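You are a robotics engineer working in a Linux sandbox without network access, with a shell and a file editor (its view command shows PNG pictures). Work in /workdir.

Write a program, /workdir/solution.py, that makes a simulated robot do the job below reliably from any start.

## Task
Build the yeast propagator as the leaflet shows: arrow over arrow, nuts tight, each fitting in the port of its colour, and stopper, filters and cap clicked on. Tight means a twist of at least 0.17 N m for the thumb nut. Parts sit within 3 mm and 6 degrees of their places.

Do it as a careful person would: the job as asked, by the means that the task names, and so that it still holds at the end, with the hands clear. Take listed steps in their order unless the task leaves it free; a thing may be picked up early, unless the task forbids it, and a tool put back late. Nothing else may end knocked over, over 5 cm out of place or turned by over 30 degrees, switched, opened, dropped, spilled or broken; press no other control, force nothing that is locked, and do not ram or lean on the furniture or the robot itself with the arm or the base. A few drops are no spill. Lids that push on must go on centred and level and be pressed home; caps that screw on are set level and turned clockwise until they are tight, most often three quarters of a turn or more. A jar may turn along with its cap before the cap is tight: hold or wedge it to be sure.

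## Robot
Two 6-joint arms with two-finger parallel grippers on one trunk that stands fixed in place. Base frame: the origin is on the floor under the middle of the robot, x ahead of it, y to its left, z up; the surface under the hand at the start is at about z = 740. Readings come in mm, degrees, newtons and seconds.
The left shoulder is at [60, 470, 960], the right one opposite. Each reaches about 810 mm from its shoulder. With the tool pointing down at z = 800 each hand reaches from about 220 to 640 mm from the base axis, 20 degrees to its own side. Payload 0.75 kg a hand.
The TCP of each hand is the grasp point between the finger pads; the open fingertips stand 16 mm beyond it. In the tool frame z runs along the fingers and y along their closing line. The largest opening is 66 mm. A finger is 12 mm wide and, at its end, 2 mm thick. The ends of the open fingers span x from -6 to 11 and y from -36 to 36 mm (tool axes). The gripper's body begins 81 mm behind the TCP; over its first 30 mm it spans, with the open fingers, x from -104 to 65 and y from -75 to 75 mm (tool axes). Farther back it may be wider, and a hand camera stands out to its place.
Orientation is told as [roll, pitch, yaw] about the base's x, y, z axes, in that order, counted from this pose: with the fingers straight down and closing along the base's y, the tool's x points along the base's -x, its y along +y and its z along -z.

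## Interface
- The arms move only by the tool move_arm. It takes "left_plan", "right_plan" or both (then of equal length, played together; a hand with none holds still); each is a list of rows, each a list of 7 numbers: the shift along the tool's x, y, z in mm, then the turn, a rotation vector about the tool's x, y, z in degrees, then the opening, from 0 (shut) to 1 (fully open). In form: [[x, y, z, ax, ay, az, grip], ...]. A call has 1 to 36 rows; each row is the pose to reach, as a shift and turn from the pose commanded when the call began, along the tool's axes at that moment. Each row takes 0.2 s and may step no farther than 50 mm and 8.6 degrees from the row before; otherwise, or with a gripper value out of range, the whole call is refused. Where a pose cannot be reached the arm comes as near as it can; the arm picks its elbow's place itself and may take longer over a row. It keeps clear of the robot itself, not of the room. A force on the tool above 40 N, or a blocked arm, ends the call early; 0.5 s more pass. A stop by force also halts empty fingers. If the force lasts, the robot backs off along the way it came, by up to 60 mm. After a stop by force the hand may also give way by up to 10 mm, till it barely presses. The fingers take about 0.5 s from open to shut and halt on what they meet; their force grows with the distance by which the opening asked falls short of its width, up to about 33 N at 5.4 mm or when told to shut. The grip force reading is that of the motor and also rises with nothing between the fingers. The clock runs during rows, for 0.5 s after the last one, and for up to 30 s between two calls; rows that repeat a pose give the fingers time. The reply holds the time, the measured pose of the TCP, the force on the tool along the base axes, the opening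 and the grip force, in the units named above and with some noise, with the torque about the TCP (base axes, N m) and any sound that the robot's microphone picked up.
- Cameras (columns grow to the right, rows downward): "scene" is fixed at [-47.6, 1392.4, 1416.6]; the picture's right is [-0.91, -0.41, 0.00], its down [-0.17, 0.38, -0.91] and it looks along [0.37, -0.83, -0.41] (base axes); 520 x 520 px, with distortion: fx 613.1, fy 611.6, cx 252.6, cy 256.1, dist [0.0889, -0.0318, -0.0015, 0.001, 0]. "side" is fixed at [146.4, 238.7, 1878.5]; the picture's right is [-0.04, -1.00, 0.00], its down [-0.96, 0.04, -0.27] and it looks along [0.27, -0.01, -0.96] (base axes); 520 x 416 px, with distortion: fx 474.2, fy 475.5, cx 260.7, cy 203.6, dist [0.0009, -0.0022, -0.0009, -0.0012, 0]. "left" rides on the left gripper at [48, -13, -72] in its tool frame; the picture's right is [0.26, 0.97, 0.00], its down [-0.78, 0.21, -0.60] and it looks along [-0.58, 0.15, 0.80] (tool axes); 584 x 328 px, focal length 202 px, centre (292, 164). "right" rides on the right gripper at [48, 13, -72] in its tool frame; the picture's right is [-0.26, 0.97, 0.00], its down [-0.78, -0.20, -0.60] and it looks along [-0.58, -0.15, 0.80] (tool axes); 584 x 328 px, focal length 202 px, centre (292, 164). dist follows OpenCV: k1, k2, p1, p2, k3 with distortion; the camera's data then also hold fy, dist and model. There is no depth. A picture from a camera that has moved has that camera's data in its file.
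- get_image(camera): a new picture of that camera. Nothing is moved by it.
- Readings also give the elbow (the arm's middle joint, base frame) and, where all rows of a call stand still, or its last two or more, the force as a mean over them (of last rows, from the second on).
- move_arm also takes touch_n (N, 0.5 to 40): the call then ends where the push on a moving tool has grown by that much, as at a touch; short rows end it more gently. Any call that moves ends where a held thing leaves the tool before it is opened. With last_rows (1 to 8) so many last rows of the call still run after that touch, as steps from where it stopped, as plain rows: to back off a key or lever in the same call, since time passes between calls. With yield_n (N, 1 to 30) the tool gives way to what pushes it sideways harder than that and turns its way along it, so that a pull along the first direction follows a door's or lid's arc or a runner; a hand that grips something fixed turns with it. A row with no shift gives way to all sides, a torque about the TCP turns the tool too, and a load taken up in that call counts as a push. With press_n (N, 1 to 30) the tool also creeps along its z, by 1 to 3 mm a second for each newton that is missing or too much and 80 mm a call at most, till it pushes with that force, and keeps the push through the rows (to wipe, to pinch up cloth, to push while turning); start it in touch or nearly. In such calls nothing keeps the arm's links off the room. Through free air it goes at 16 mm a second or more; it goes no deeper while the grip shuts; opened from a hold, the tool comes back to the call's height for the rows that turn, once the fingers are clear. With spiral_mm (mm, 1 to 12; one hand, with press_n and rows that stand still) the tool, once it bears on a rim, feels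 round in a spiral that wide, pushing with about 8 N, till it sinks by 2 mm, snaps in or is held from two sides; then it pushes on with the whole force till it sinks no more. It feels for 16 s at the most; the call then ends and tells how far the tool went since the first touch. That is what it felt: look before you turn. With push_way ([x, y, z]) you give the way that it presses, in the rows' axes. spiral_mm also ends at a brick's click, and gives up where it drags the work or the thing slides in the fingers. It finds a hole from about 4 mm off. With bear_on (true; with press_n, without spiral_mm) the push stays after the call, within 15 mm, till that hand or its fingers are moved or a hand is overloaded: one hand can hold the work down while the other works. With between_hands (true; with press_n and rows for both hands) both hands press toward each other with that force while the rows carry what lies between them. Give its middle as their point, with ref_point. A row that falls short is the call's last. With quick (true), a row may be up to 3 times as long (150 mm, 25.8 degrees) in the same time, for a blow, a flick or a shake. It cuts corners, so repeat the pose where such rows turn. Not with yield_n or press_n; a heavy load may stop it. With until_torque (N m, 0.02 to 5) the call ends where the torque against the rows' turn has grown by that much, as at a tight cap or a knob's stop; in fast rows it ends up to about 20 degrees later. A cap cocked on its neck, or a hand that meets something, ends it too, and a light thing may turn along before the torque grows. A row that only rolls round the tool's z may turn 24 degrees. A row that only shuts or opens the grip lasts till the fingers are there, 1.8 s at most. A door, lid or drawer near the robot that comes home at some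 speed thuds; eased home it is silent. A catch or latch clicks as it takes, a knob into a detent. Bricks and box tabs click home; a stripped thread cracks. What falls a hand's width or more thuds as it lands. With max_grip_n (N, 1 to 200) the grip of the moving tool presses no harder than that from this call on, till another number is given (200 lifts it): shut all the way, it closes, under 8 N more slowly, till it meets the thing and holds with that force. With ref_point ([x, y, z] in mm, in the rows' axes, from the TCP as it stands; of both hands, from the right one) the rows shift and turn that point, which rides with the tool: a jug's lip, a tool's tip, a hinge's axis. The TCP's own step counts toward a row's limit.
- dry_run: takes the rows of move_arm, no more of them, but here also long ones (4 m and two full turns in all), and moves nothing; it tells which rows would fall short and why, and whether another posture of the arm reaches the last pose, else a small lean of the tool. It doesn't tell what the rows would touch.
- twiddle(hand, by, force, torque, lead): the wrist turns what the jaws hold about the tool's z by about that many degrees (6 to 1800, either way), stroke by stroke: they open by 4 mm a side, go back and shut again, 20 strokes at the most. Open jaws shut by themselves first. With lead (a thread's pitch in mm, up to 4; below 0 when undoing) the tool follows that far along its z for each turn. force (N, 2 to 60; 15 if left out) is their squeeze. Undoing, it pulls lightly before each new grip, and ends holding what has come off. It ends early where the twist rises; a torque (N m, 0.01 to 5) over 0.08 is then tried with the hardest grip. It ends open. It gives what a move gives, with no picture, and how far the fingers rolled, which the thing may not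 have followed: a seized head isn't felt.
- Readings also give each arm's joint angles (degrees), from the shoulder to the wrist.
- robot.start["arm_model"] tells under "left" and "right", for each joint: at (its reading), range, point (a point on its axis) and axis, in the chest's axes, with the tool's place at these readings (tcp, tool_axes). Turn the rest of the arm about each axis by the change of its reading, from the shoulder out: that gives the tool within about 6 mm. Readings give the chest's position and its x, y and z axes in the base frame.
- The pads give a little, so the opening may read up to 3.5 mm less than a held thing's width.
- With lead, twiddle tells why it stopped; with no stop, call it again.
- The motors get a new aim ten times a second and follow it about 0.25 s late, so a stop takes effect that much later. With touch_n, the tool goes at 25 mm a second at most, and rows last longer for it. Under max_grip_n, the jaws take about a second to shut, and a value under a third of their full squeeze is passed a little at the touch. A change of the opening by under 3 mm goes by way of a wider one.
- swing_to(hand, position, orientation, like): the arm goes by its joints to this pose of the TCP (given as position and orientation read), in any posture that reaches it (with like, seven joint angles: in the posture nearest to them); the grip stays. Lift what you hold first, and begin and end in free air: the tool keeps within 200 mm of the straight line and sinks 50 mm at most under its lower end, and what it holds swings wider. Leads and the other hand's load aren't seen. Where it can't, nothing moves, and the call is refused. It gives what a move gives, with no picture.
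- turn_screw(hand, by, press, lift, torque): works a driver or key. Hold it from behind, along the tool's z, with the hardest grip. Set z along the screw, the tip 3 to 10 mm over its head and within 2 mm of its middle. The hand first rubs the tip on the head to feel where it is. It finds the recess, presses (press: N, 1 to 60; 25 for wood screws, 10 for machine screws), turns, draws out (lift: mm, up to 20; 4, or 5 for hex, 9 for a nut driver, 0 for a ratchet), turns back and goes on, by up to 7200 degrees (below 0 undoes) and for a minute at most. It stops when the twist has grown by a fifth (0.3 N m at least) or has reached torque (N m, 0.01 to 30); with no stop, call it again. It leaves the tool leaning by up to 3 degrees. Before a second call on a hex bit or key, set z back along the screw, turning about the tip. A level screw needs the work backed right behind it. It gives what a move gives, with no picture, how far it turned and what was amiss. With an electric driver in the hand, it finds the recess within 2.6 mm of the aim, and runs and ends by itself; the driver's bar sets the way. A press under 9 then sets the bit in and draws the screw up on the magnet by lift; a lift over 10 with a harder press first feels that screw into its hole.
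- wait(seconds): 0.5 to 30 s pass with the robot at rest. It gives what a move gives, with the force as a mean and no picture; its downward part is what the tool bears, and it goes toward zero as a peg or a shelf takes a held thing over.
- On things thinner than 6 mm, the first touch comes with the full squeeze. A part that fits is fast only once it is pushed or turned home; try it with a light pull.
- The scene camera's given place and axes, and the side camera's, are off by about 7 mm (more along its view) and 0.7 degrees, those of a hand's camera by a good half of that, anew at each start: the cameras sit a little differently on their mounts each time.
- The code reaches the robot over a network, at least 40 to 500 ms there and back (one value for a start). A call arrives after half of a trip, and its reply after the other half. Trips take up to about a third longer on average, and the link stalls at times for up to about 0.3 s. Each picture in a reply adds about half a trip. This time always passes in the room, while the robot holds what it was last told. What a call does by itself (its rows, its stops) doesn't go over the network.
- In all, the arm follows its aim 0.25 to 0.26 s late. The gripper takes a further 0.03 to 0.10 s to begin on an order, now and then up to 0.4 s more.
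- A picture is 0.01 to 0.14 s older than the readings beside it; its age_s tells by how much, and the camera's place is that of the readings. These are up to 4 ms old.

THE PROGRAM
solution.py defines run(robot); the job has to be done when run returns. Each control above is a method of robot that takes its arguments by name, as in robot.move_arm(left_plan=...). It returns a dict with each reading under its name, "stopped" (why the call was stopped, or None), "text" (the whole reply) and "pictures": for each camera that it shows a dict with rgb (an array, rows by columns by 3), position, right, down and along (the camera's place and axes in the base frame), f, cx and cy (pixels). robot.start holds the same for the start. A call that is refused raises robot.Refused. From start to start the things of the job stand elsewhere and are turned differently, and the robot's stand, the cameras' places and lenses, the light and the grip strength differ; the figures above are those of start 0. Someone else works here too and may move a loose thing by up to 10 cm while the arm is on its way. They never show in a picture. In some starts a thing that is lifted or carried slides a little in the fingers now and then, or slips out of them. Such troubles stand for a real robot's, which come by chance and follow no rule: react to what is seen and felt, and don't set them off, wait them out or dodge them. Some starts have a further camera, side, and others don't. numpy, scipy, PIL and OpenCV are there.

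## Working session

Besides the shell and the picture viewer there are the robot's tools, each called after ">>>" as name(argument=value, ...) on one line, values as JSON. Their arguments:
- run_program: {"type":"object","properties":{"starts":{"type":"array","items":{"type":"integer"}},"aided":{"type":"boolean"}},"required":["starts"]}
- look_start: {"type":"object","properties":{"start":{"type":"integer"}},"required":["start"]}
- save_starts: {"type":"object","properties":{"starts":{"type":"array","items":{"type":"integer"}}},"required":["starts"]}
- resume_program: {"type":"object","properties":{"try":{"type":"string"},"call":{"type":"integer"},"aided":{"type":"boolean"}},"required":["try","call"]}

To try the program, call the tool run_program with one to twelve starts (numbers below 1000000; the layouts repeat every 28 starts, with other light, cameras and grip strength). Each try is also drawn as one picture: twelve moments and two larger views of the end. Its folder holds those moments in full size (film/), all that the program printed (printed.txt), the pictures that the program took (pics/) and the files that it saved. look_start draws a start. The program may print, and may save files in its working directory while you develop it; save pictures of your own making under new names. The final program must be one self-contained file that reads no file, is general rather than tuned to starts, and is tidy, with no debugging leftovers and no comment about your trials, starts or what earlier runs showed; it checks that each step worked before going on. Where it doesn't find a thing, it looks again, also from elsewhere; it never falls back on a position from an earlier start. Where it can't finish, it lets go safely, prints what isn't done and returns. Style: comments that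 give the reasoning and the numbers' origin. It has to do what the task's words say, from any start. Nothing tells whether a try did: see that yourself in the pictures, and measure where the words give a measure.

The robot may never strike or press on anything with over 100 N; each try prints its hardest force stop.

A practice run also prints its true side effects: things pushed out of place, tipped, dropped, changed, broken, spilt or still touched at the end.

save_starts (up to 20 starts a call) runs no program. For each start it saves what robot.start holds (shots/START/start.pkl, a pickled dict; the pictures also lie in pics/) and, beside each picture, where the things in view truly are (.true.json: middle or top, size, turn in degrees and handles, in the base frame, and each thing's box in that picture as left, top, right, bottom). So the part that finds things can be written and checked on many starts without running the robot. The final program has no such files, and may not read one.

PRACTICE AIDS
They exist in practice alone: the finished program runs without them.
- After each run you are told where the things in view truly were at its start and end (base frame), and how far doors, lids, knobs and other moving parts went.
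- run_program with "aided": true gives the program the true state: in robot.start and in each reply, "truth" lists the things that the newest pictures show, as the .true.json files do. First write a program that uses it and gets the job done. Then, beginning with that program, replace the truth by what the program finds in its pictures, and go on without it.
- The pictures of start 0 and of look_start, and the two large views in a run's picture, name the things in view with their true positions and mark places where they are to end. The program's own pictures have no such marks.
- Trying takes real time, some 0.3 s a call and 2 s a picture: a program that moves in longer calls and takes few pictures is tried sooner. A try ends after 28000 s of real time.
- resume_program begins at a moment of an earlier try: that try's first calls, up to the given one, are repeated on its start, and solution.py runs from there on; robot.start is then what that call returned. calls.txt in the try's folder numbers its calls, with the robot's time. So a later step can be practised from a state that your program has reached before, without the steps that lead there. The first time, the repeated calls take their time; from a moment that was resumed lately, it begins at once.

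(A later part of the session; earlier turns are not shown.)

```bash
cd /workdir && wc -l src/*.py && cat src/a_geometry.py src/b_shapes.py
```

```text
  126 src/a_geometry.py
  153 src/b_shapes.py
  317 src/c_estimate.py
   62 src/d_eye.py
  265 src/e_find.py
  179 src/f_arm.py
  208 src/g_rig.py
  212 src/h_hands.py
  251 src/i_job.py
 1773 total
"""Builds the yeast propagator of the leaflet with two soft arms and their hand cameras.

The arms' readings are off by several degrees, while the fits leave half a millimetre. So the
program first calibrates each arm against the parts themselves, and then keeps one estimate of
arms and parts that every further picture refines. Lengths are in mm, angles in degrees.
"""
import functools
import itertools

import cv2
import numpy as np
from scipy.spatial import ConvexHull
from scipy.spatial.transform import Rotation

TABLE = 740.0
RAD = np.pi / 180
X, Y, Z = np.eye(3)
norm = np.linalg.norm
log = keep = lambda *a: None  # DEBUG


class Trouble(Exception):
    """A step did not work out; the text tells how."""


# ---------------------------------------------------------------------------- poses

def pose(at=(0, 0, 0), turn=(0, 0, 0)):
    """A 4 x 4 pose from a place and a rotation vector."""
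    T = np.eye(4)
    T[:3, :3] = cv2.Rodrigues(np.asarray(turn, float) * RAD)[0]
    T[:3, 3] = at
    return T


def spin(axis, angle):
    return pose(turn=axis * angle)


def inverse(T):
    out = np.eye(4)
    out[:3, :3] = T[:3, :3].T
    out[:3, 3] = -T[:3, 3] @ T[:3, :3]
    return out


def carry(T, points):
    return np.asarray(points, float) @ T[:3, :3].T + T[:3, 3]


def turn_of(T):
    return Rotation.from_matrix(T[:3, :3]).as_rotvec(degrees=True)


def placed(T, at):
    out = T.copy()
    out[:3, 3] = at
    return out


def shifted(T, by):
    return placed(T, T[:3, 3] + by)


def bearing(v):
    return np.arctan2(v[1], v[0]) / RAD


def polar(radius, angle, z=0.0):
    angle = np.asarray(angle, float) * RAD
    return np.stack(np.broadcast_arrays(radius * np.cos(angle), radius * np.sin(angle), z), -1)


def wrap(angle, period=360):
    return (angle + period / 2) % period - period / 2


def lean(T):
    """Angle between a pose's z axis and the vertical."""
    return np.arccos(np.clip(T[2, 2], -1, 1)) / RAD


# ---------------------------------------------------------------------------- kinematics

DOWN = spin(Y, 180)                    # the tool's orientation that reads [0, 0, 0]
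UPPER_ARM = np.array([59.55, 0, 300])  # link lengths, from the joints' places in arm_model
FOREARM = 300.0
HAND = 199.8
LOWEST = np.array([-170, -101, 5, -170, -101, -168.])    # the joints' ranges, less a margin
HIGHEST = np.array([170, 67.5, 175, 170, 122, 168.])


def hand(at, heading, tilt=0.0):
    """A tool pose with a level closing line. The fingers lean by tilt towards the heading."""
    return pose(at, Z * heading) @ spin(Y, -tilt) @ DOWN


def heading_of(T):
    return wrap(bearing(T[:3, 1]) - 90)


def forward(q):
    """Tool pose, joint axes and points on them for joint angles q, seen from the shoulder."""
    T, axes, points = np.eye(4), [], []
    links = (0 * Z, UPPER_ARM, FOREARM * Z, 0 * Z, 0 * Z, 0 * Z)
    for axis, angle, link in zip((Z, Y, Y, Z, Y, Z), q, (0 * Z,) + links):
        T = T @ pose(link, axis * angle)
        axes.append(T[:3, :3] @ axis)
        points.append(T[:3, 3])
    return T @ pose(HAND * Z), np.array(axes), np.array(points)


def backward(T, roll=0.0):
    """Joint angles for a tool pose seen from the shoulder, and the reach that is left over. Of the
    wrist's two postures it takes the one whose forearm roll is nearer to roll."""
    wrist = T[:3, 3] - HAND * T[:3, 2]
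    upper, far = norm(UPPER_ARM), norm(wrist)
    crook = np.arctan2(UPPER_ARM[0], UPPER_ARM[2])
    bend = np.arccos(np.clip((far ** 2 - upper ** 2 - FOREARM ** 2) / (2 * upper * FOREARM), -1, 1))
    shoulder = (np.arctan2(norm(wrist[:2]), wrist[2]) - crook
                - np.arctan2(FOREARM * np.sin(bend), upper + FOREARM * np.cos(bend)))
    q = [bearing(wrist), shoulder / RAD, (bend + crook) / RAD]
    rest = inverse(spin(Z, q[0]) @ spin(Y, q[1] + q[2])) @ T
    side = 1 if rest[:3, 2] @ polar(1, roll) >= 0 else -1
    q += [bearing(side * rest[:2, 2]), side * lean(rest), bearing(side * rest[2, :2] * (-1, 1))]
    return np.array(q), upper + FOREARM - far


# ---------------------------------------------------------------------------- shapes

def tube(radius, low, high, edges='', bore=0.0, at=(0, 0)):
    """An upright tube. Edges that show in pictures: top, bottom, inner top, inner foot, sides."""
    return (at[0], at[1], bore, radius, low, high), edges


def block(low, high, turn=0.0):
    return carry(spin(Z, turn), list(itertools.product(*zip(low, high))))


def around(make, count):
    """What make(angle) gives, for count equal angles."""
    return [item for k in range(count) for item in make(360 * k / count)]


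def arrow(z):
    corners = [(-90.3, 0, z), (-75.3, 9, z), (-75.3, -9, z)]
    return list(itertools.combinations(corners, 2))


class Shape:
    """Tubes and convex blocks that hide what lies behind them, and edges to fit to pictures."""
    GAP = 0.75      # spacing of the points on the edges

    def __init__(self, tubes=(), blocks=(), lines=(), clear=False):
        self.tubes = np.array([t for t, _ in tubes], float).reshape(-1, 6)
        self.planes = [np.unique(ConvexHull(b).equations.round(5), axis=0) for b in blocks]
        self.clear = clear
        rows = []       # point, tangent, count along the edge, signed radius on a side, edge number
        for (x, y, bore, radius, low, high), edges in tubes:
            centre = np.array([x, y, 0])
            for mark, r, z in (('t', radius, high), ('b', radius, low), ('i', bore, high), ('f', bore, low)):
                if mark in edges:
                    a = np.linspace(0, 360, int(2 * np.pi * r / self.GAP), endpoint=False)
                    self._edge(rows, centre + polar(r, a, z), polar(1, a + 90))
            for r in (radius, -radius) if 's' in edges else ():
                self._edge(rows, self._between(centre + low * Z, centre + high * Z), Z, r)
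        for a, b in np.array(lines, float).reshape(-1, 2, 3):
            self._edge(rows, self._between(a, b), (b - a) / norm(b - a))
        self.edges = np.vstack(rows) if rows else np.zeros((0, 9))
        skin = [np.array([x, y, 0]) + polar(radius, np.linspace(0, 360, 8 + int(radius * 1.3)), z)
                for x, y, _, radius, low, high in self.tubes
                for z in np.linspace(low, high, 2 + int((high - low) / 8))]
        for b in blocks:
            hull = ConvexHull(b)
            skin += [np.linspace(b[i], b[j], 2 + int(norm(b[i] - b[j]) / 6))
                     for face in hull.simplices for i, j in itertools.combinations(face, 2)]
        self.skin = np.unique(np.vstack(skin + [self.edges[::8, :3]]).round(1), axis=0)
        self.middle = (self.skin.min(0) + self.skin.max(0)) / 2
        self.size = norm(self.skin - self.middle, axis=1).max()

    def _between(self, a, b):
        """Points along a straight edge, short of its corners."""
        step = (b - a) / norm(b - a)
        return a + np.arange(1, norm(b - a) - 0.99, self.GAP)[:, None] * step

    @staticmethod
    def _edge(rows, points, tangent, side=0.0):
        part = np.zeros((len(points), 9))
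        part[:, :3], part[:, 3:6], part[:, 6] = points, tangent, np.arange(len(points))
        part[:, 7:] = side, len(rows)
        rows.append(part)

    def outline(self, eye, gap):
        """Edge points about gap apart, as seen from eye, with their tangents and edge numbers."""
        rows = self.edges[self.edges[:, 6] % max(1, round(gap / self.GAP)) == 0]
        away = eye[:2] - rows[:, :2]
        far = norm(away, axis=1) + 1e-9
        angle = np.arctan2(away[:, 1], away[:, 0]) + np.arccos(np.clip(rows[:, 7] / far, -1, 1))
        points = rows[:, :3] + polar(rows[:, 7], angle / RAD)
        keep = far > 1.5 * abs(rows[:, 7])
        return points[keep], rows[keep, 3:6], rows[keep, 8]

    def hides(self, eye, points, margin):
        """Which points lie behind the shape, grown by margin, as seen from eye."""
        rays = points - eye
        hidden = np.zeros(len(points), bool)
        if len(self.tubes):
            x, y, bore, radius, low, high = self.tubes[:1 if self.clear else None].T
            rise = rays[:, 2:] + 1e-9
            ends = np.clip([(low - margin - eye[2]) / rise, (high + margin - eye[2]) / rise], 0, 1)
            first, last = ends.min(0), ends.max(0)
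            x, y = eye[0] - x, eye[1] - y
            a = (rays[:, :2] ** 2).sum(1, keepdims=True) + 1e-9
            b = rays[:, :1] * x + rays[:, 1:2] * y
            nearest, at_first, at_last = (a * t * t + 2 * b * t + x * x + y * y
                                          for t in (np.clip(-b / a, first, last), first, last))
            in_bore = (bore > 0) & (np.maximum(at_first, at_last) < (bore - margin) ** 2)
            hidden |= ((last > first) & (nearest < (radius + margin) ** 2) & ~in_bore).any(1)
        for planes in self.planes:
            rate = rays @ planes[:, :3].T + 1e-12
            cross = (margin - planes[:, :3] @ eye - planes[:, 3]) / rate
            hidden |= (np.where(rate < 0, cross, 0).max(1).clip(0)
                       < np.where(rate > 0, cross, 1).min(1).clip(None, 1))
        return hidden

    def gaps(self, points):
        """Distances of points from the shape, too small rather than too large."""
        gaps = [(points @ p[:, :3].T + p[:, 3]).max(1) for p in self.planes]
        for x, y, bore, radius, low, high in self.tubes:
            r, z = norm(points[:, :2] - (x, y), axis=1), points[:, 2]
            gaps.append(np.max([r - radius, bore - r, z - high, low - z], axis=0))
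        return np.min(gaps, axis=0)


# All sizes are measured in close-ups. Each part's origin is the middle of its lowest face; the x
# axes of stand and head plate point away from their arrows.
STUDS = polar(83.1, [0, 125, -125])
PORTS = {colour: polar(43.1, angle) for colour, angle in dict(
    red=30, white=90, black=150, yellow=-150, green=-90, blue=-30).items()}
SLOT_PITCH = 46.0
RACK_TOP = 108.0

STAND = Shape([tube(100, 0, 32, 'tb'), tube(96, 32, 34), tube(72, 35.5, 45, 'tbf', bore=65.6)]
              + [tube(5, 36, 139.5, 's', at=s) for s in STUDS]
              + [tube(2.9, 139.5, 160, 's', at=s) for s in STUDS], lines=arrow(35.7))
VESSEL = Shape([tube(65, 0, 5, 'b'), tube(65, 5, 100, 'fs', bore=62), tube(69, 100, 105, 'i', bore=62)], clear=True)
CAGE = Shape([tube(60, 0, 4, 'ti', bore=52), tube(7.5, 0, 12), tube(4, 12, 76, 's')],
             around(lambda a: [block((52, -1, 4), (60, 1, 85), a)], 4),
             around(lambda a: [carry(spin(Z, a), [(9, y, 4), (51, y, 4)]) for y in (-3.7, 3.7)]
                    + [carry(spin(Z, a), [(60, 0, 10), (60, 0, 85)])], 4))
IMPELLER = Shape([tube(9, 0, 28, 'ti', bore=4.5)], around(lambda a: [block((9, -1, 0), (25.7, 1, 12), a)], 6),
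                 around(lambda a: [carry(spin(Z, a), [(10, y, 12), (25.7, y, 12)]) for y in (-1, 1)]
                        + [carry(spin(Z, a), [(25.7, 0, 4), (25.7, 0, 12)])], 6))
GASKET = Shape([tube(61.5, 0, 8, 'f', bore=57), tube(69, 8, 12, 'ti', bore=57)])
PLATE = Shape([tube(96, 0, 6.2, 'tb'), tube(14, 6.2, 28, 'ts', bore=8.2)]
              + [tube(11.4, 6.2, 14, 'tb', bore=6, at=p) for p in PORTS.values()]
              + [tube(3.5, 6, 6.2, 't', at=s) for s in STUDS], lines=arrow(6.2))
NUT = Shape([tube(7.5, 0, 10, 'sb'), tube(12.5, 10, 24.2, 'tbs')])
PROBE = Shape([tube(6, 0, 95, 's'), tube(8.9, 95, 125, 'ts'), tube(5, 125, 135, 'ts')])
PIPE = Shape([tube(3, 0, 80, 's'), tube(6, 86, 98), tube(8.9, 98, 120, 'ts'), tube(4, 120, 131, 'ts')])
CONDENSER = Shape([tube(8, 0, 22, 's'), tube(13.2, 22, 66, 's'), tube(13, 66, 72.4, 'tb'), tube(4, 72.4, 83, 'ts')])
STOPPER = Shape([tube(5.7, 0, 11, 's'), tube(8.6, 11, 25.8, 'tbs')])
EXHAUST_FILTER = Shape([tube(8.8, 0, 18, 's'), tube(19, 18, 24, 'tbs'), tube(3.5, 26, 33.3, 'ts')])
AIR_FILTER = Shape([tube(8.8, 0, 18, 's'), tube(15, 18, 24, 'tbs'), tube(3.3, 26, 33.3, 's')])
CAP = Shape([tube(8.2, 0, 19.2, 'tbs')])
RACK = Shape(blocks=[block((-27, -18, 96), (257, 18, RACK_TOP)), block((-27, -33, 0), (257, 33, 6))]
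             + [block((x, -18, 6), (x + 5, 18, 96)) for x in (-27, 252)])

# The gripper in the tool's axes. A finger is a wedge whose inner face is y = 0 at its tip.
FINGER = [np.array([(x, y, z) for xs, ys, z in (((-1.3, 8.4), (0, 2), 16), ((-22, 21), (5, 27), -46))
                    for x in xs for y in ys]), block((-24, 5, -81), (32, 42, -46))]
FINGERS = {side: Shape(blocks=[b * (1, side, 1) for b in FINGER]) for side in (1, -1)}
PALM = Shape(blocks=[block((-28, -75, -115), (32, 75, -78)), block((-30, -32, -240), (30, 32, -115)),
                     block((-111, -22, -138), (-28, 22, -90))])
LENS = Shape(blocks=[block((32, -32, -111), (68, 32, -64))])
OPEN = 65.9
# The outline of the open fingers, as the hand's own camera sees it.
FINGERTIPS = Shape(lines=[(np.array(line) + OPEN / 2 * Y) * (1, side, 1) for side in (1, -1) for line in (
    [(8.38, 1.95, 16), (14.47, 15.06, -14)], [(-1.31, 0, 16), (-11.87, 2.88, -14)], [(-1.31, 0, 16), (8.38, 0, 16)])])
```

```bash
cd /workdir && cat src/f_arm.py src/g_rig.py
```

```text
# ---------------------------------------------------------------------------- moving an arm

def eased(count):
    """Shares of a way, up to 1, whose steps are shorter at both ends."""
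    shares = np.linspace(0, 1, count + 1)[1:]
    return shares - 0.3 * np.sin(2 * np.pi * shares) / (2 * np.pi)


class Arm(Limb):
    """Moves the true tool. Every joint stays off its command by its sag and its friction, so the
    commands are worked out joint by joint, and the errors that remain are learnt."""
    STIFFNESS = np.array([43, 265, 227, 78, 37, 10.4]) * RAD    # N m a degree

    def __init__(self, rig, side):
        super().__init__(rig.world, side, rig.robot.start)
        self.rig = rig
        self.command = self.reading(rig.robot.start)
        self.opening = OPEN
        self.learnt = self.unloaded = np.zeros((2, 6))
        self.held = None

    @property
    def pose(self):
        return self.tool.pose

    def azimuth(self, point):
        return bearing(point - self.shoulder)

    def solve(self, T, roll=0.0):
        """The readings at which the true tool has the pose T, and the reach that is left over."""
        q, spare = backward(inverse(self.base.pose) @ T @ inverse(self.tool.local), roll)
        return q - self.chain.offsets, spare

    def reaches(self, T, spare=8):
        q, left = self.solve(T)
        return left > spare and (q > LOWEST).all() and (q < HIGHEST).all()

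    def lag(self, q, way):
        """Reading less command, for joints that last rose (way 1), fell (-1) or shall rest (0)."""
        T, _, points = forward(q)
        out = polar(1 / 300, q[0])
        elbow = 0.62 * (points[3] - points[2]) @ out + 0.3 * (T[:3, 3] - points[3]) @ out
        shoulder = points[2] @ out + elbow      # both in proportion to gravity's torque
        rising = self.learnt[0] + (-0.17, 0.03 + 0.15 * shoulder, 0.15 * elbow, -0.22, -0.17, -0.1)
        falling = self.learnt[1] + (0.17, 0.45 + 1.15 * shoulder, 1.5 * elbow, 0.22, 0.17, 0.15)
        return (rising + falling) / 2 + way * (rising - falling) / 2

    def strain(self, q, wrench, point):
        """By how much the commands must lead for a force (N) and torque (N m) at a point."""
        _, axes, points = forward(q + self.chain.offsets)
        levers = (point - carry(self.base.pose, points)) / 1000
        return (axes * (np.cross(levers, wrench[:3]) + wrench[3:])).sum(1) / self.STIFFNESS

    def call(self, name, **arguments):
        reply = self.rig.call(name, **arguments)
        if reply['stopped']:
            self.command = self.reading(reply)
            raise Trouble(f"the {self.side} arm was stopped: {reply['stopped']}")
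        return reply

    def learn(self, q, runs, rate):
        """Learns the lag of the joints that have just run some way, from how they miss q."""
        miss = self.chain.q - q
        miss *= rate / max(1, abs(miss).max())
        self.learnt = self.learnt + miss * np.array([runs > 0.6, runs < -0.6])

    def hop(self, q, rate=0.0):
        """Goes by the joints to the readings q, which ends twice as precisely as rows do. A joint
        with less than its friction to go would jump too far, so it is left resting."""
        runs = q - self.chain.q
        command = q - self.lag(q, np.sign(runs) * (abs(runs) > 0.25))
        former, self.command = self.command, shifted(forward(command)[0], self.shoulder)
        angles = Rotation.from_matrix((self.command @ DOWN)[:3, :3]).as_euler('xyz', degrees=True)
        try:
            self.call('swing_to', hand=self.side, position=self.command[:3, 3].tolist(),
                      orientation=angles.tolist(), like=(np.insert(q, 2, 0) * self.signs).tolist())
        except self.rig.robot.Refused:      # it is, close to the other hand
            self.command = former
            self.play([command] * 2)
        self.learn(q, runs, rate)

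    def play(self, commands, **options):
        """Sends commands (joint angles) as rows, within the limits of a row and of a call."""
        poses, former, pace = [], self.command, 3 if options.get('quick') else 1
        for q in commands:
            goal = shifted(forward(q)[0], self.shoulder)
            step = inverse(former) @ goal
            count = int(max(norm(step[:3, 3]) / 48, norm(turn_of(step)) / 8.2) / pace) + 1
            poses += [former @ pose(step[:3, 3] * k / count, turn_of(step) * k / count) for k in range(1, count + 1)]
            former = goal
        while poses:
            rows, back = [], inverse(self.command)
            while poses and len(rows) < 36 and norm(turn_of(back @ poses[0])) < 170:
                self.command = poses.pop(0)
                step = back @ self.command
                rows.append([*step[:3, 3].tolist(), *turn_of(step).tolist(), float(min(self.opening / OPEN, 1))])
            reply = self.call('move_arm', **{self.side + '_plan': rows}, **options)
        return reply

    def follow(self, path, learn=True, rest=1, **options):
        """Takes the tool through the poses of a path, a row each."""
        commands, former, last_way, runs = [], self.chain.q, None, np.zeros(6)
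        for T in path:
            q = self.solve(T, former[3] + self.chain.offsets[3])[0]
            way = np.sign(q - former) * (abs(q - former) > 0.03)
            if last_way is None:    # first takes up the friction, so that all joints set off together
                commands.append(former - self.lag(former, way))
            elif not way.any():
                way = last_way
            commands.append(q - self.lag(q, way))
            runs = np.where(runs * way < 0, 0, runs) + q - former
            former, last_way = q, way
        reply = self.play(commands + commands[-1:] * rest, **options)
        if norm((self.pose - path[-1])[:3, 3]) > 30:
            raise Trouble(f'the {self.side} arm fell short of its goal')
        self.learn(q, runs, 0.25 * learn)
        log('follow', self.side, path[-1][:3, 3], 'off', (self.pose - path[-1])[:3, 3], 'way', np.sign(runs).astype(int), 'miss', self.chain.q - q, 'F', reply[self.side + '_wrist_force'])  # DEBUG
        return reply

    def line(self, start, goal, step=45.0):
        """Poses from start to goal, about step apart and closer at the ends. They turn with the
        waist, so that the arm reaches all of them if it reaches both ends."""
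        waists = [self.azimuth(T[:3, 3]) for T in (start, goal)]
        a, b = (spin(Z, -w) @ shifted(T, -self.shoulder) for w, T in zip(waists, (start, goal)))
        turn = turn_of(inverse(a) @ b)
        length = max(norm(goal[:3, 3] - start[:3, 3]), 6 * norm(turn_of(inverse(start) @ goal)))
        shares = eased(int(1.3 * length / step) + 1)
        return [shifted(spin(Z, waists[0] + s * (waists[1] - waists[0]))
                        @ placed(a @ pose(turn=s * turn), a[:3, 3] + s * (b - a)[:3, 3]), self.shoulder) for s in shares]

    def arc(self, start, goal, step=45.0):
        """Like line, but with all joints turning evenly, which is safe where the wrist is straight."""
        a, b = self.solve(start, self.chain.q[3])[0], self.solve(goal)[0]
        count = int(1.3 * max(norm(goal[:3, 3] - start[:3, 3]), 4 * abs(b - a).max()) / step) + 1
        return [self.base.pose @ forward(a + s * (b - a) + self.chain.offsets)[0] @ self.tool.local for s in eased(count)]

    def move(self, goal, step=45.0, **options):
        return self.follow(self.line(self.pose, goal, step), **options)

    def come_down(self, goal):
        """Reaches a pose from 15 mm above it. Every joint gets a run-up, so that all of them slide
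        to the end with a known lag. Waist and forearm turn against each other, to stay in line."""
        q = self.solve(goal)[0]
        runs = q - self.solve(shifted(goal, 15 * Z))[0]
        way = np.where(runs < 0, -1, 1)
        way[0] = -way[3] * np.sign(q[4])
        self.hop(q - way * np.maximum(abs(runs), (0.8, 0.9, 0.9, 2, 2, 2)), 0.3)
        self.hop(q, 0.65)
        log('down', self.side, 'off', (self.pose - goal)[:3, 3], turn_of(self.pose @ inverse(goal)), 'F', self.rig.reply[self.side + '_wrist_force'])  # DEBUG

    def settle(self, goal, across, along):
        """Comes down to a pose until the tool, or the foot of its load, is there within so many mm."""
        point = self.held.local[:3, 3] if self.held else np.zeros(3)
        for leeway in (1, 1, 1.3, 1.6, 2, 2.5):
            self.come_down(goal)
            off = carry(self.pose, point) - carry(goal, point)
            if norm(off[:2]) < across * leeway and abs(off[2]) < along * leeway:
                return
        raise Trouble(f'the {self.side} hand does not get to its place')

    def press(self, force, point):
        """Pushes down at a point from where the tool is, with a force (N) that grows row by row."""
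        q = self.chain.q
        lead = self.strain(q, np.array([0, 0, -force, 0, 0, 0]), point)
        shares = np.linspace(0, 1, int(force / 3) + 2).tolist() + [1]
        reply = self.play([q - self.lag(q, np.sign(lead)) + share * lead for share in shares])
        log('press', force, 'dq', self.chain.q - q, 'F', reply[self.side + '_wrist_force'], 'at', self.pose[:3, 3])  # DEBUG
        return reply

    def grip(self, opening, rest=3, **options):
        """Sets the opening (mm) while the joints rest in the middle of their friction."""
        self.opening, self.learnt = opening, self.unloaded      # the load is about to change
        q = self.chain.q
        return self.play([q - self.lag(q, 0)] * rest, **options)

    def snap(self):
        return self.view(self.rig.robot.get_image(camera=self.side)['pictures'][self.side])


# ---------------------------------------------------------------------------- the table

# The rack's slots: part, shape, colour of its head, height of that colour, length under the head.
RACKED = (('acidity probe', PROBE, 'red', 123, 95), ('oxygen probe', PROBE, 'blue', 123, 95),
          ('temperature probe', PROBE, 'green', 123, 95), ('air pipe', PIPE, None, 0, 98),
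          ('sample pipe', PIPE, 'yellow', 119, 98), ('condenser', CONDENSER, 'purple', 155, 22))
# In the order in which they are looked for: the large and plain ones first.
LOOSE = (('head plate', PLATE), ('stand', STAND), ('gasket', GASKET), ('rack', RACK), ('baffle cage', CAGE),
         ('vessel', VESSEL), ('nut 1', NUT), ('nut 2', NUT), ('nut 3', NUT), ('exhaust filter', EXHAUST_FILTER),
         ('cap', CAP), ('stopper', STOPPER), ('air filter', AIR_FILTER), ('impeller 1', IMPELLER), ('impeller 2', IMPELLER))
# Poses for the first look round: x, y, z, heading, tilt. They turn every joint, to show its offset.
SURVEY = dict(
    left=((330, 330, 1060, 0, 0), (330, 300, 1100, -30, -15), (290, 600, 1050, 10, 0), (440, 520, 1020, 0, 0),
          (400, 420, 1010, 70, 0), (420, 330, 1020, -80, 0), (420, 280, 1020, 25, 20), (440, 180, 1030, 0, 10),
          (400, 60, 1010, -50, 15), (300, 100, 1010, -20, 0)),
    right=((300, -300, 1030, 10, 0), (430, -250, 1010, 0, 10), (520, -150, 1010, 15, 20), (420, -80, 1010, -10, 15),
           (380, -180, 1000, 100, 0), (330, 0, 1000, 70, 15), (380, -100, 1000, -40, 0), (290, -120, 1040, 20, 0),
           (320, -200, 1100, 45, -15)))
PARKED = dict(left=hand((290, 520, 1080), 10), right=hand((290, -330, 1080), 30))


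class Rig:
    """Both arms and the parts on the table: finding them, and moving among them."""

    def __init__(self, robot):
        self.robot, self.world = robot, World()
        self.left, self.right = Arm(self, 'left'), Arm(self, 'right')
        self.both = self.left, self.right
        self.reply = robot.start
        self.parts = {}
        for name, shape in LOOSE:
            self.parts[name] = Thing(self.world, name, shape, None, np.eye(4), spread())
        for slot, (name, shape, _, _, length) in enumerate(RACKED):
            self.parts[name] = Thing(self.world, name, shape, self.parts['rack'],
                                     pose((slot * SLOT_PITCH, 0, RACK_TOP - length)), spread(0.3, 0, 0.3, 0))
        self.stand = self.parts['stand']

    def call(self, name, **arguments):
        self.reply = getattr(self.robot, name)(**arguments)
        self.note()
        return self.reply

    def note(self):
        for arm in self.world.arms:
            arm.note(self.reply)

    def look(self, arms, *wary):
        """Takes pictures and learns from them. Gives the share of the first wary thing's edges
        that match."""
        views = [arm.snap() for arm in arms]
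        keep(self, (views, wary))  # DEBUG
        shares = study(views, wary)
        log('look', ''.join(a.side[0] for a in arms), ' '.join(f'{t.name}:{s:.2f}' for t, s in shares.items() if t in wary or s < .4))  # DEBUG
        return shares.get(wary[0], 0.0) if wary else 0.0

    def riders(self, thing):
        """All parts that sit on a thing."""
        return [r for t in self.parts.values() if t.parent is thing for r in [t] + self.riders(t)]

    def locate(self, plan, thing, near=None):
        if thing.shape is RACK:
            heads = [(slot, colour, height) for slot, (name, _, colour, height, _) in enumerate(RACKED) if colour]
            looks = [ring(colour, height, 0, 6, 1 / len(heads), at=(slot * SLOT_PITCH, 0)) for slot, colour, height in heads]
        else:
            looks = LOOKS[thing.shape]
        found = plan.locate(thing, looks, self.riders(thing), near)
        if found:
            thing.play = spread(0, 3 * any(r[5].any() for r in looks), 4, 0)
        return found

    def survey(self):
        """Looks all over the table, calibrates the arms and finds the parts."""
        views = []
        for arm in (self.right, self.left):
            arm.hop(arm.solve(PARKED[arm.side])[0])
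        for arm in (self.left, self.right):
            for x, y, z, heading, tilt in SURVEY[arm.side]:
                arm.move(hand((x, y, z), heading, tilt), rest=2)
                views.append(arm.snap())
            arm.move(PARKED[arm.side])
        keep(self, views)  # DEBUG
        self.calibrate(views)

    def calibrate(self, views):
        for arm in self.world.arms:
            own = [view for view in views if view.arm is arm]
            balance(arm, own)
            for view in own[:4]:
                view.recall()
                view.fit(arm.tips)
        agree(self.world, views)
        rough = self.world.cov.copy()
        plan = Plan(views)
        for name, _ in LOOSE:
            self.locate(plan, self.parts[name])
        # Now that all edges are paired, everything is learnt once more from all of them together.
        self.world.cov = rough
        for thing in self.world.things:
            thing.doubt(thing.play / 4)
        for view in views:
            view.recall()
            study([view])
        self.note()

    def lose(self, thing):
        """Strikes a thing off the known ones. Its pose remains as the place to search round."""
        gone = [thing] + self.riders(thing)
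        self.world.things = [t for t in self.world.things if t not in gone]
        thing.attach(None, spread())

    def scan(self, arm, poses):
        """Takes pictures from the poses, or from as far above them as it takes to keep clear."""
        views, points = [], self.obstacles(arm)
        self.park(self.other(arm))
        for T in poses:
            options = (self.raised(arm, T, height) for height in np.arange(T[2, 3], 1250, 30))
            free = (T for T in options if arm.reaches(T) and self.clearance(arm, T, OPEN, points, arm.held) > 35)
            for T in itertools.islice(free, 1):
                self.travel(arm, T)
                views.append(arm.snap())
                study(views[-1:])
        return views

    def search(self, thing):
        """Looks for a lost thing round its last place, and then all over the table."""
        last = thing.pose[:3, 3]
        arm = self.left if last[1] > 120 else self.right
        headings = arm.azimuth(last) + np.array([-60, 0, 60])
        views = self.scan(arm, [hand(last * (1, 1, 0) - polar(50, h, -1000), h) for h in headings])
        keep(self, views)  # DEBUG
        found = self.locate(Plan(views), thing, last)
        self.note()
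        if not found:
            for arm in self.both:
                views += self.scan(arm, [hand(p[:3], *p[3:]) for p in SURVEY[arm.side]])
            keep(self, views)  # DEBUG
            found = self.locate(Plan(views), thing)
            self.note()
        if not found:
            raise Trouble(f'the {thing.name} is nowhere to be seen')

    # ------------------------------------------------------------------------ keeping clear

    def other(self, arm):
        return self.left if arm is self.right else self.right

    @staticmethod
    def hull(arm):
        """Points on an arm's gripper."""
        solids = arm.gripper(arm.pose, arm.width) + [(LENS, arm.pose)]
        return np.vstack([carry(T, shape.skin) for shape, T in solids])

    def obstacles(self, arm, skip=()):
        """Points on everything that the arm's gripper and load must not touch."""
        things = [t for t in self.world.things if t is not arm.held and t not in skip]
        return np.vstack([carry(t.pose, t.shape.skin) for t in things] + [self.hull(self.other(arm))])

    @staticmethod
    def clearance(arm, T, width, points, load=None):
        """The least gap between the gripper at pose T, with a load, and the points or the table."""
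        solids = arm.gripper(T, width) + [(LENS, T)] + ([(load.shape, T @ load.local)] if load else [])
        least = 50.0
        for shape, P in solids:
            near = points[norm(points - carry(P, shape.middle), axis=1) < shape.size + least]
            least = min(least, shape.gaps(carry(inverse(P), near)).min(initial=least))
        return least

    def travel(self, arm, goal):
        """Goes to a pose, rising on the way as far as it takes to clear everything."""
        other = self.other(arm)
        if not other.held and self.clearance(arm, goal, OPEN, self.hull(other)) < 30:
            self.park(other)
        start, points = arm.pose, self.obstacles(arm)
        gap = functools.partial(self.clearance, arm, width=max(arm.width, arm.opening), points=points, load=arm.held)
        needed = min(20, gap(start) - 2, gap(goal) - 2)
        best = None
        for height in [0, *np.arange(min(start[2, 3], goal[2, 3]) + 30, 1200, 30)]:
            up, over = (self.raised(arm, T, height) if T[2, 3] < height else T for T in (start, goal))
            if not all(arm.reaches(T) for T in (up, over) if T[2, 3] == height):
                break
            least = min(map(gap, arm.line(start, up, 25) + arm.arc(up, over, 25) + arm.line(over, goal, 25)))
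            if best is None or least > best[0]:
                best = least, up, over
            if least >= needed:
                break
        least, up, over = best
        log('travel', arm.side, height, round(needed), round(least))  # DEBUG
        if least < min(needed, 3) - 3:
            raise Trouble(f'the {arm.side} arm finds no free way')
        arm.follow(arm.line(start, up) + arm.arc(up, over) + [over] + arm.line(over, goal), rest=2)
        if arm.held is None and least > 8:
            arm.unloaded = (arm.unloaded + arm.learnt) / 2

    def park(self, arm):
        if norm((arm.pose - PARKED[arm.side])[:3, 3]) > 30:
            self.travel(arm, PARKED[arm.side])

    @staticmethod
    def raised(arm, T, height):
        """The pose at another height, drawn in towards the shoulder until the arm reaches it."""
        T = placed(T, (*T[:2, 3], height))
        for _ in range(40):
            if arm.reaches(T):
                break
            T = shifted(T, polar(-5, arm.azimuth(T[:3, 3])))
        return T
```

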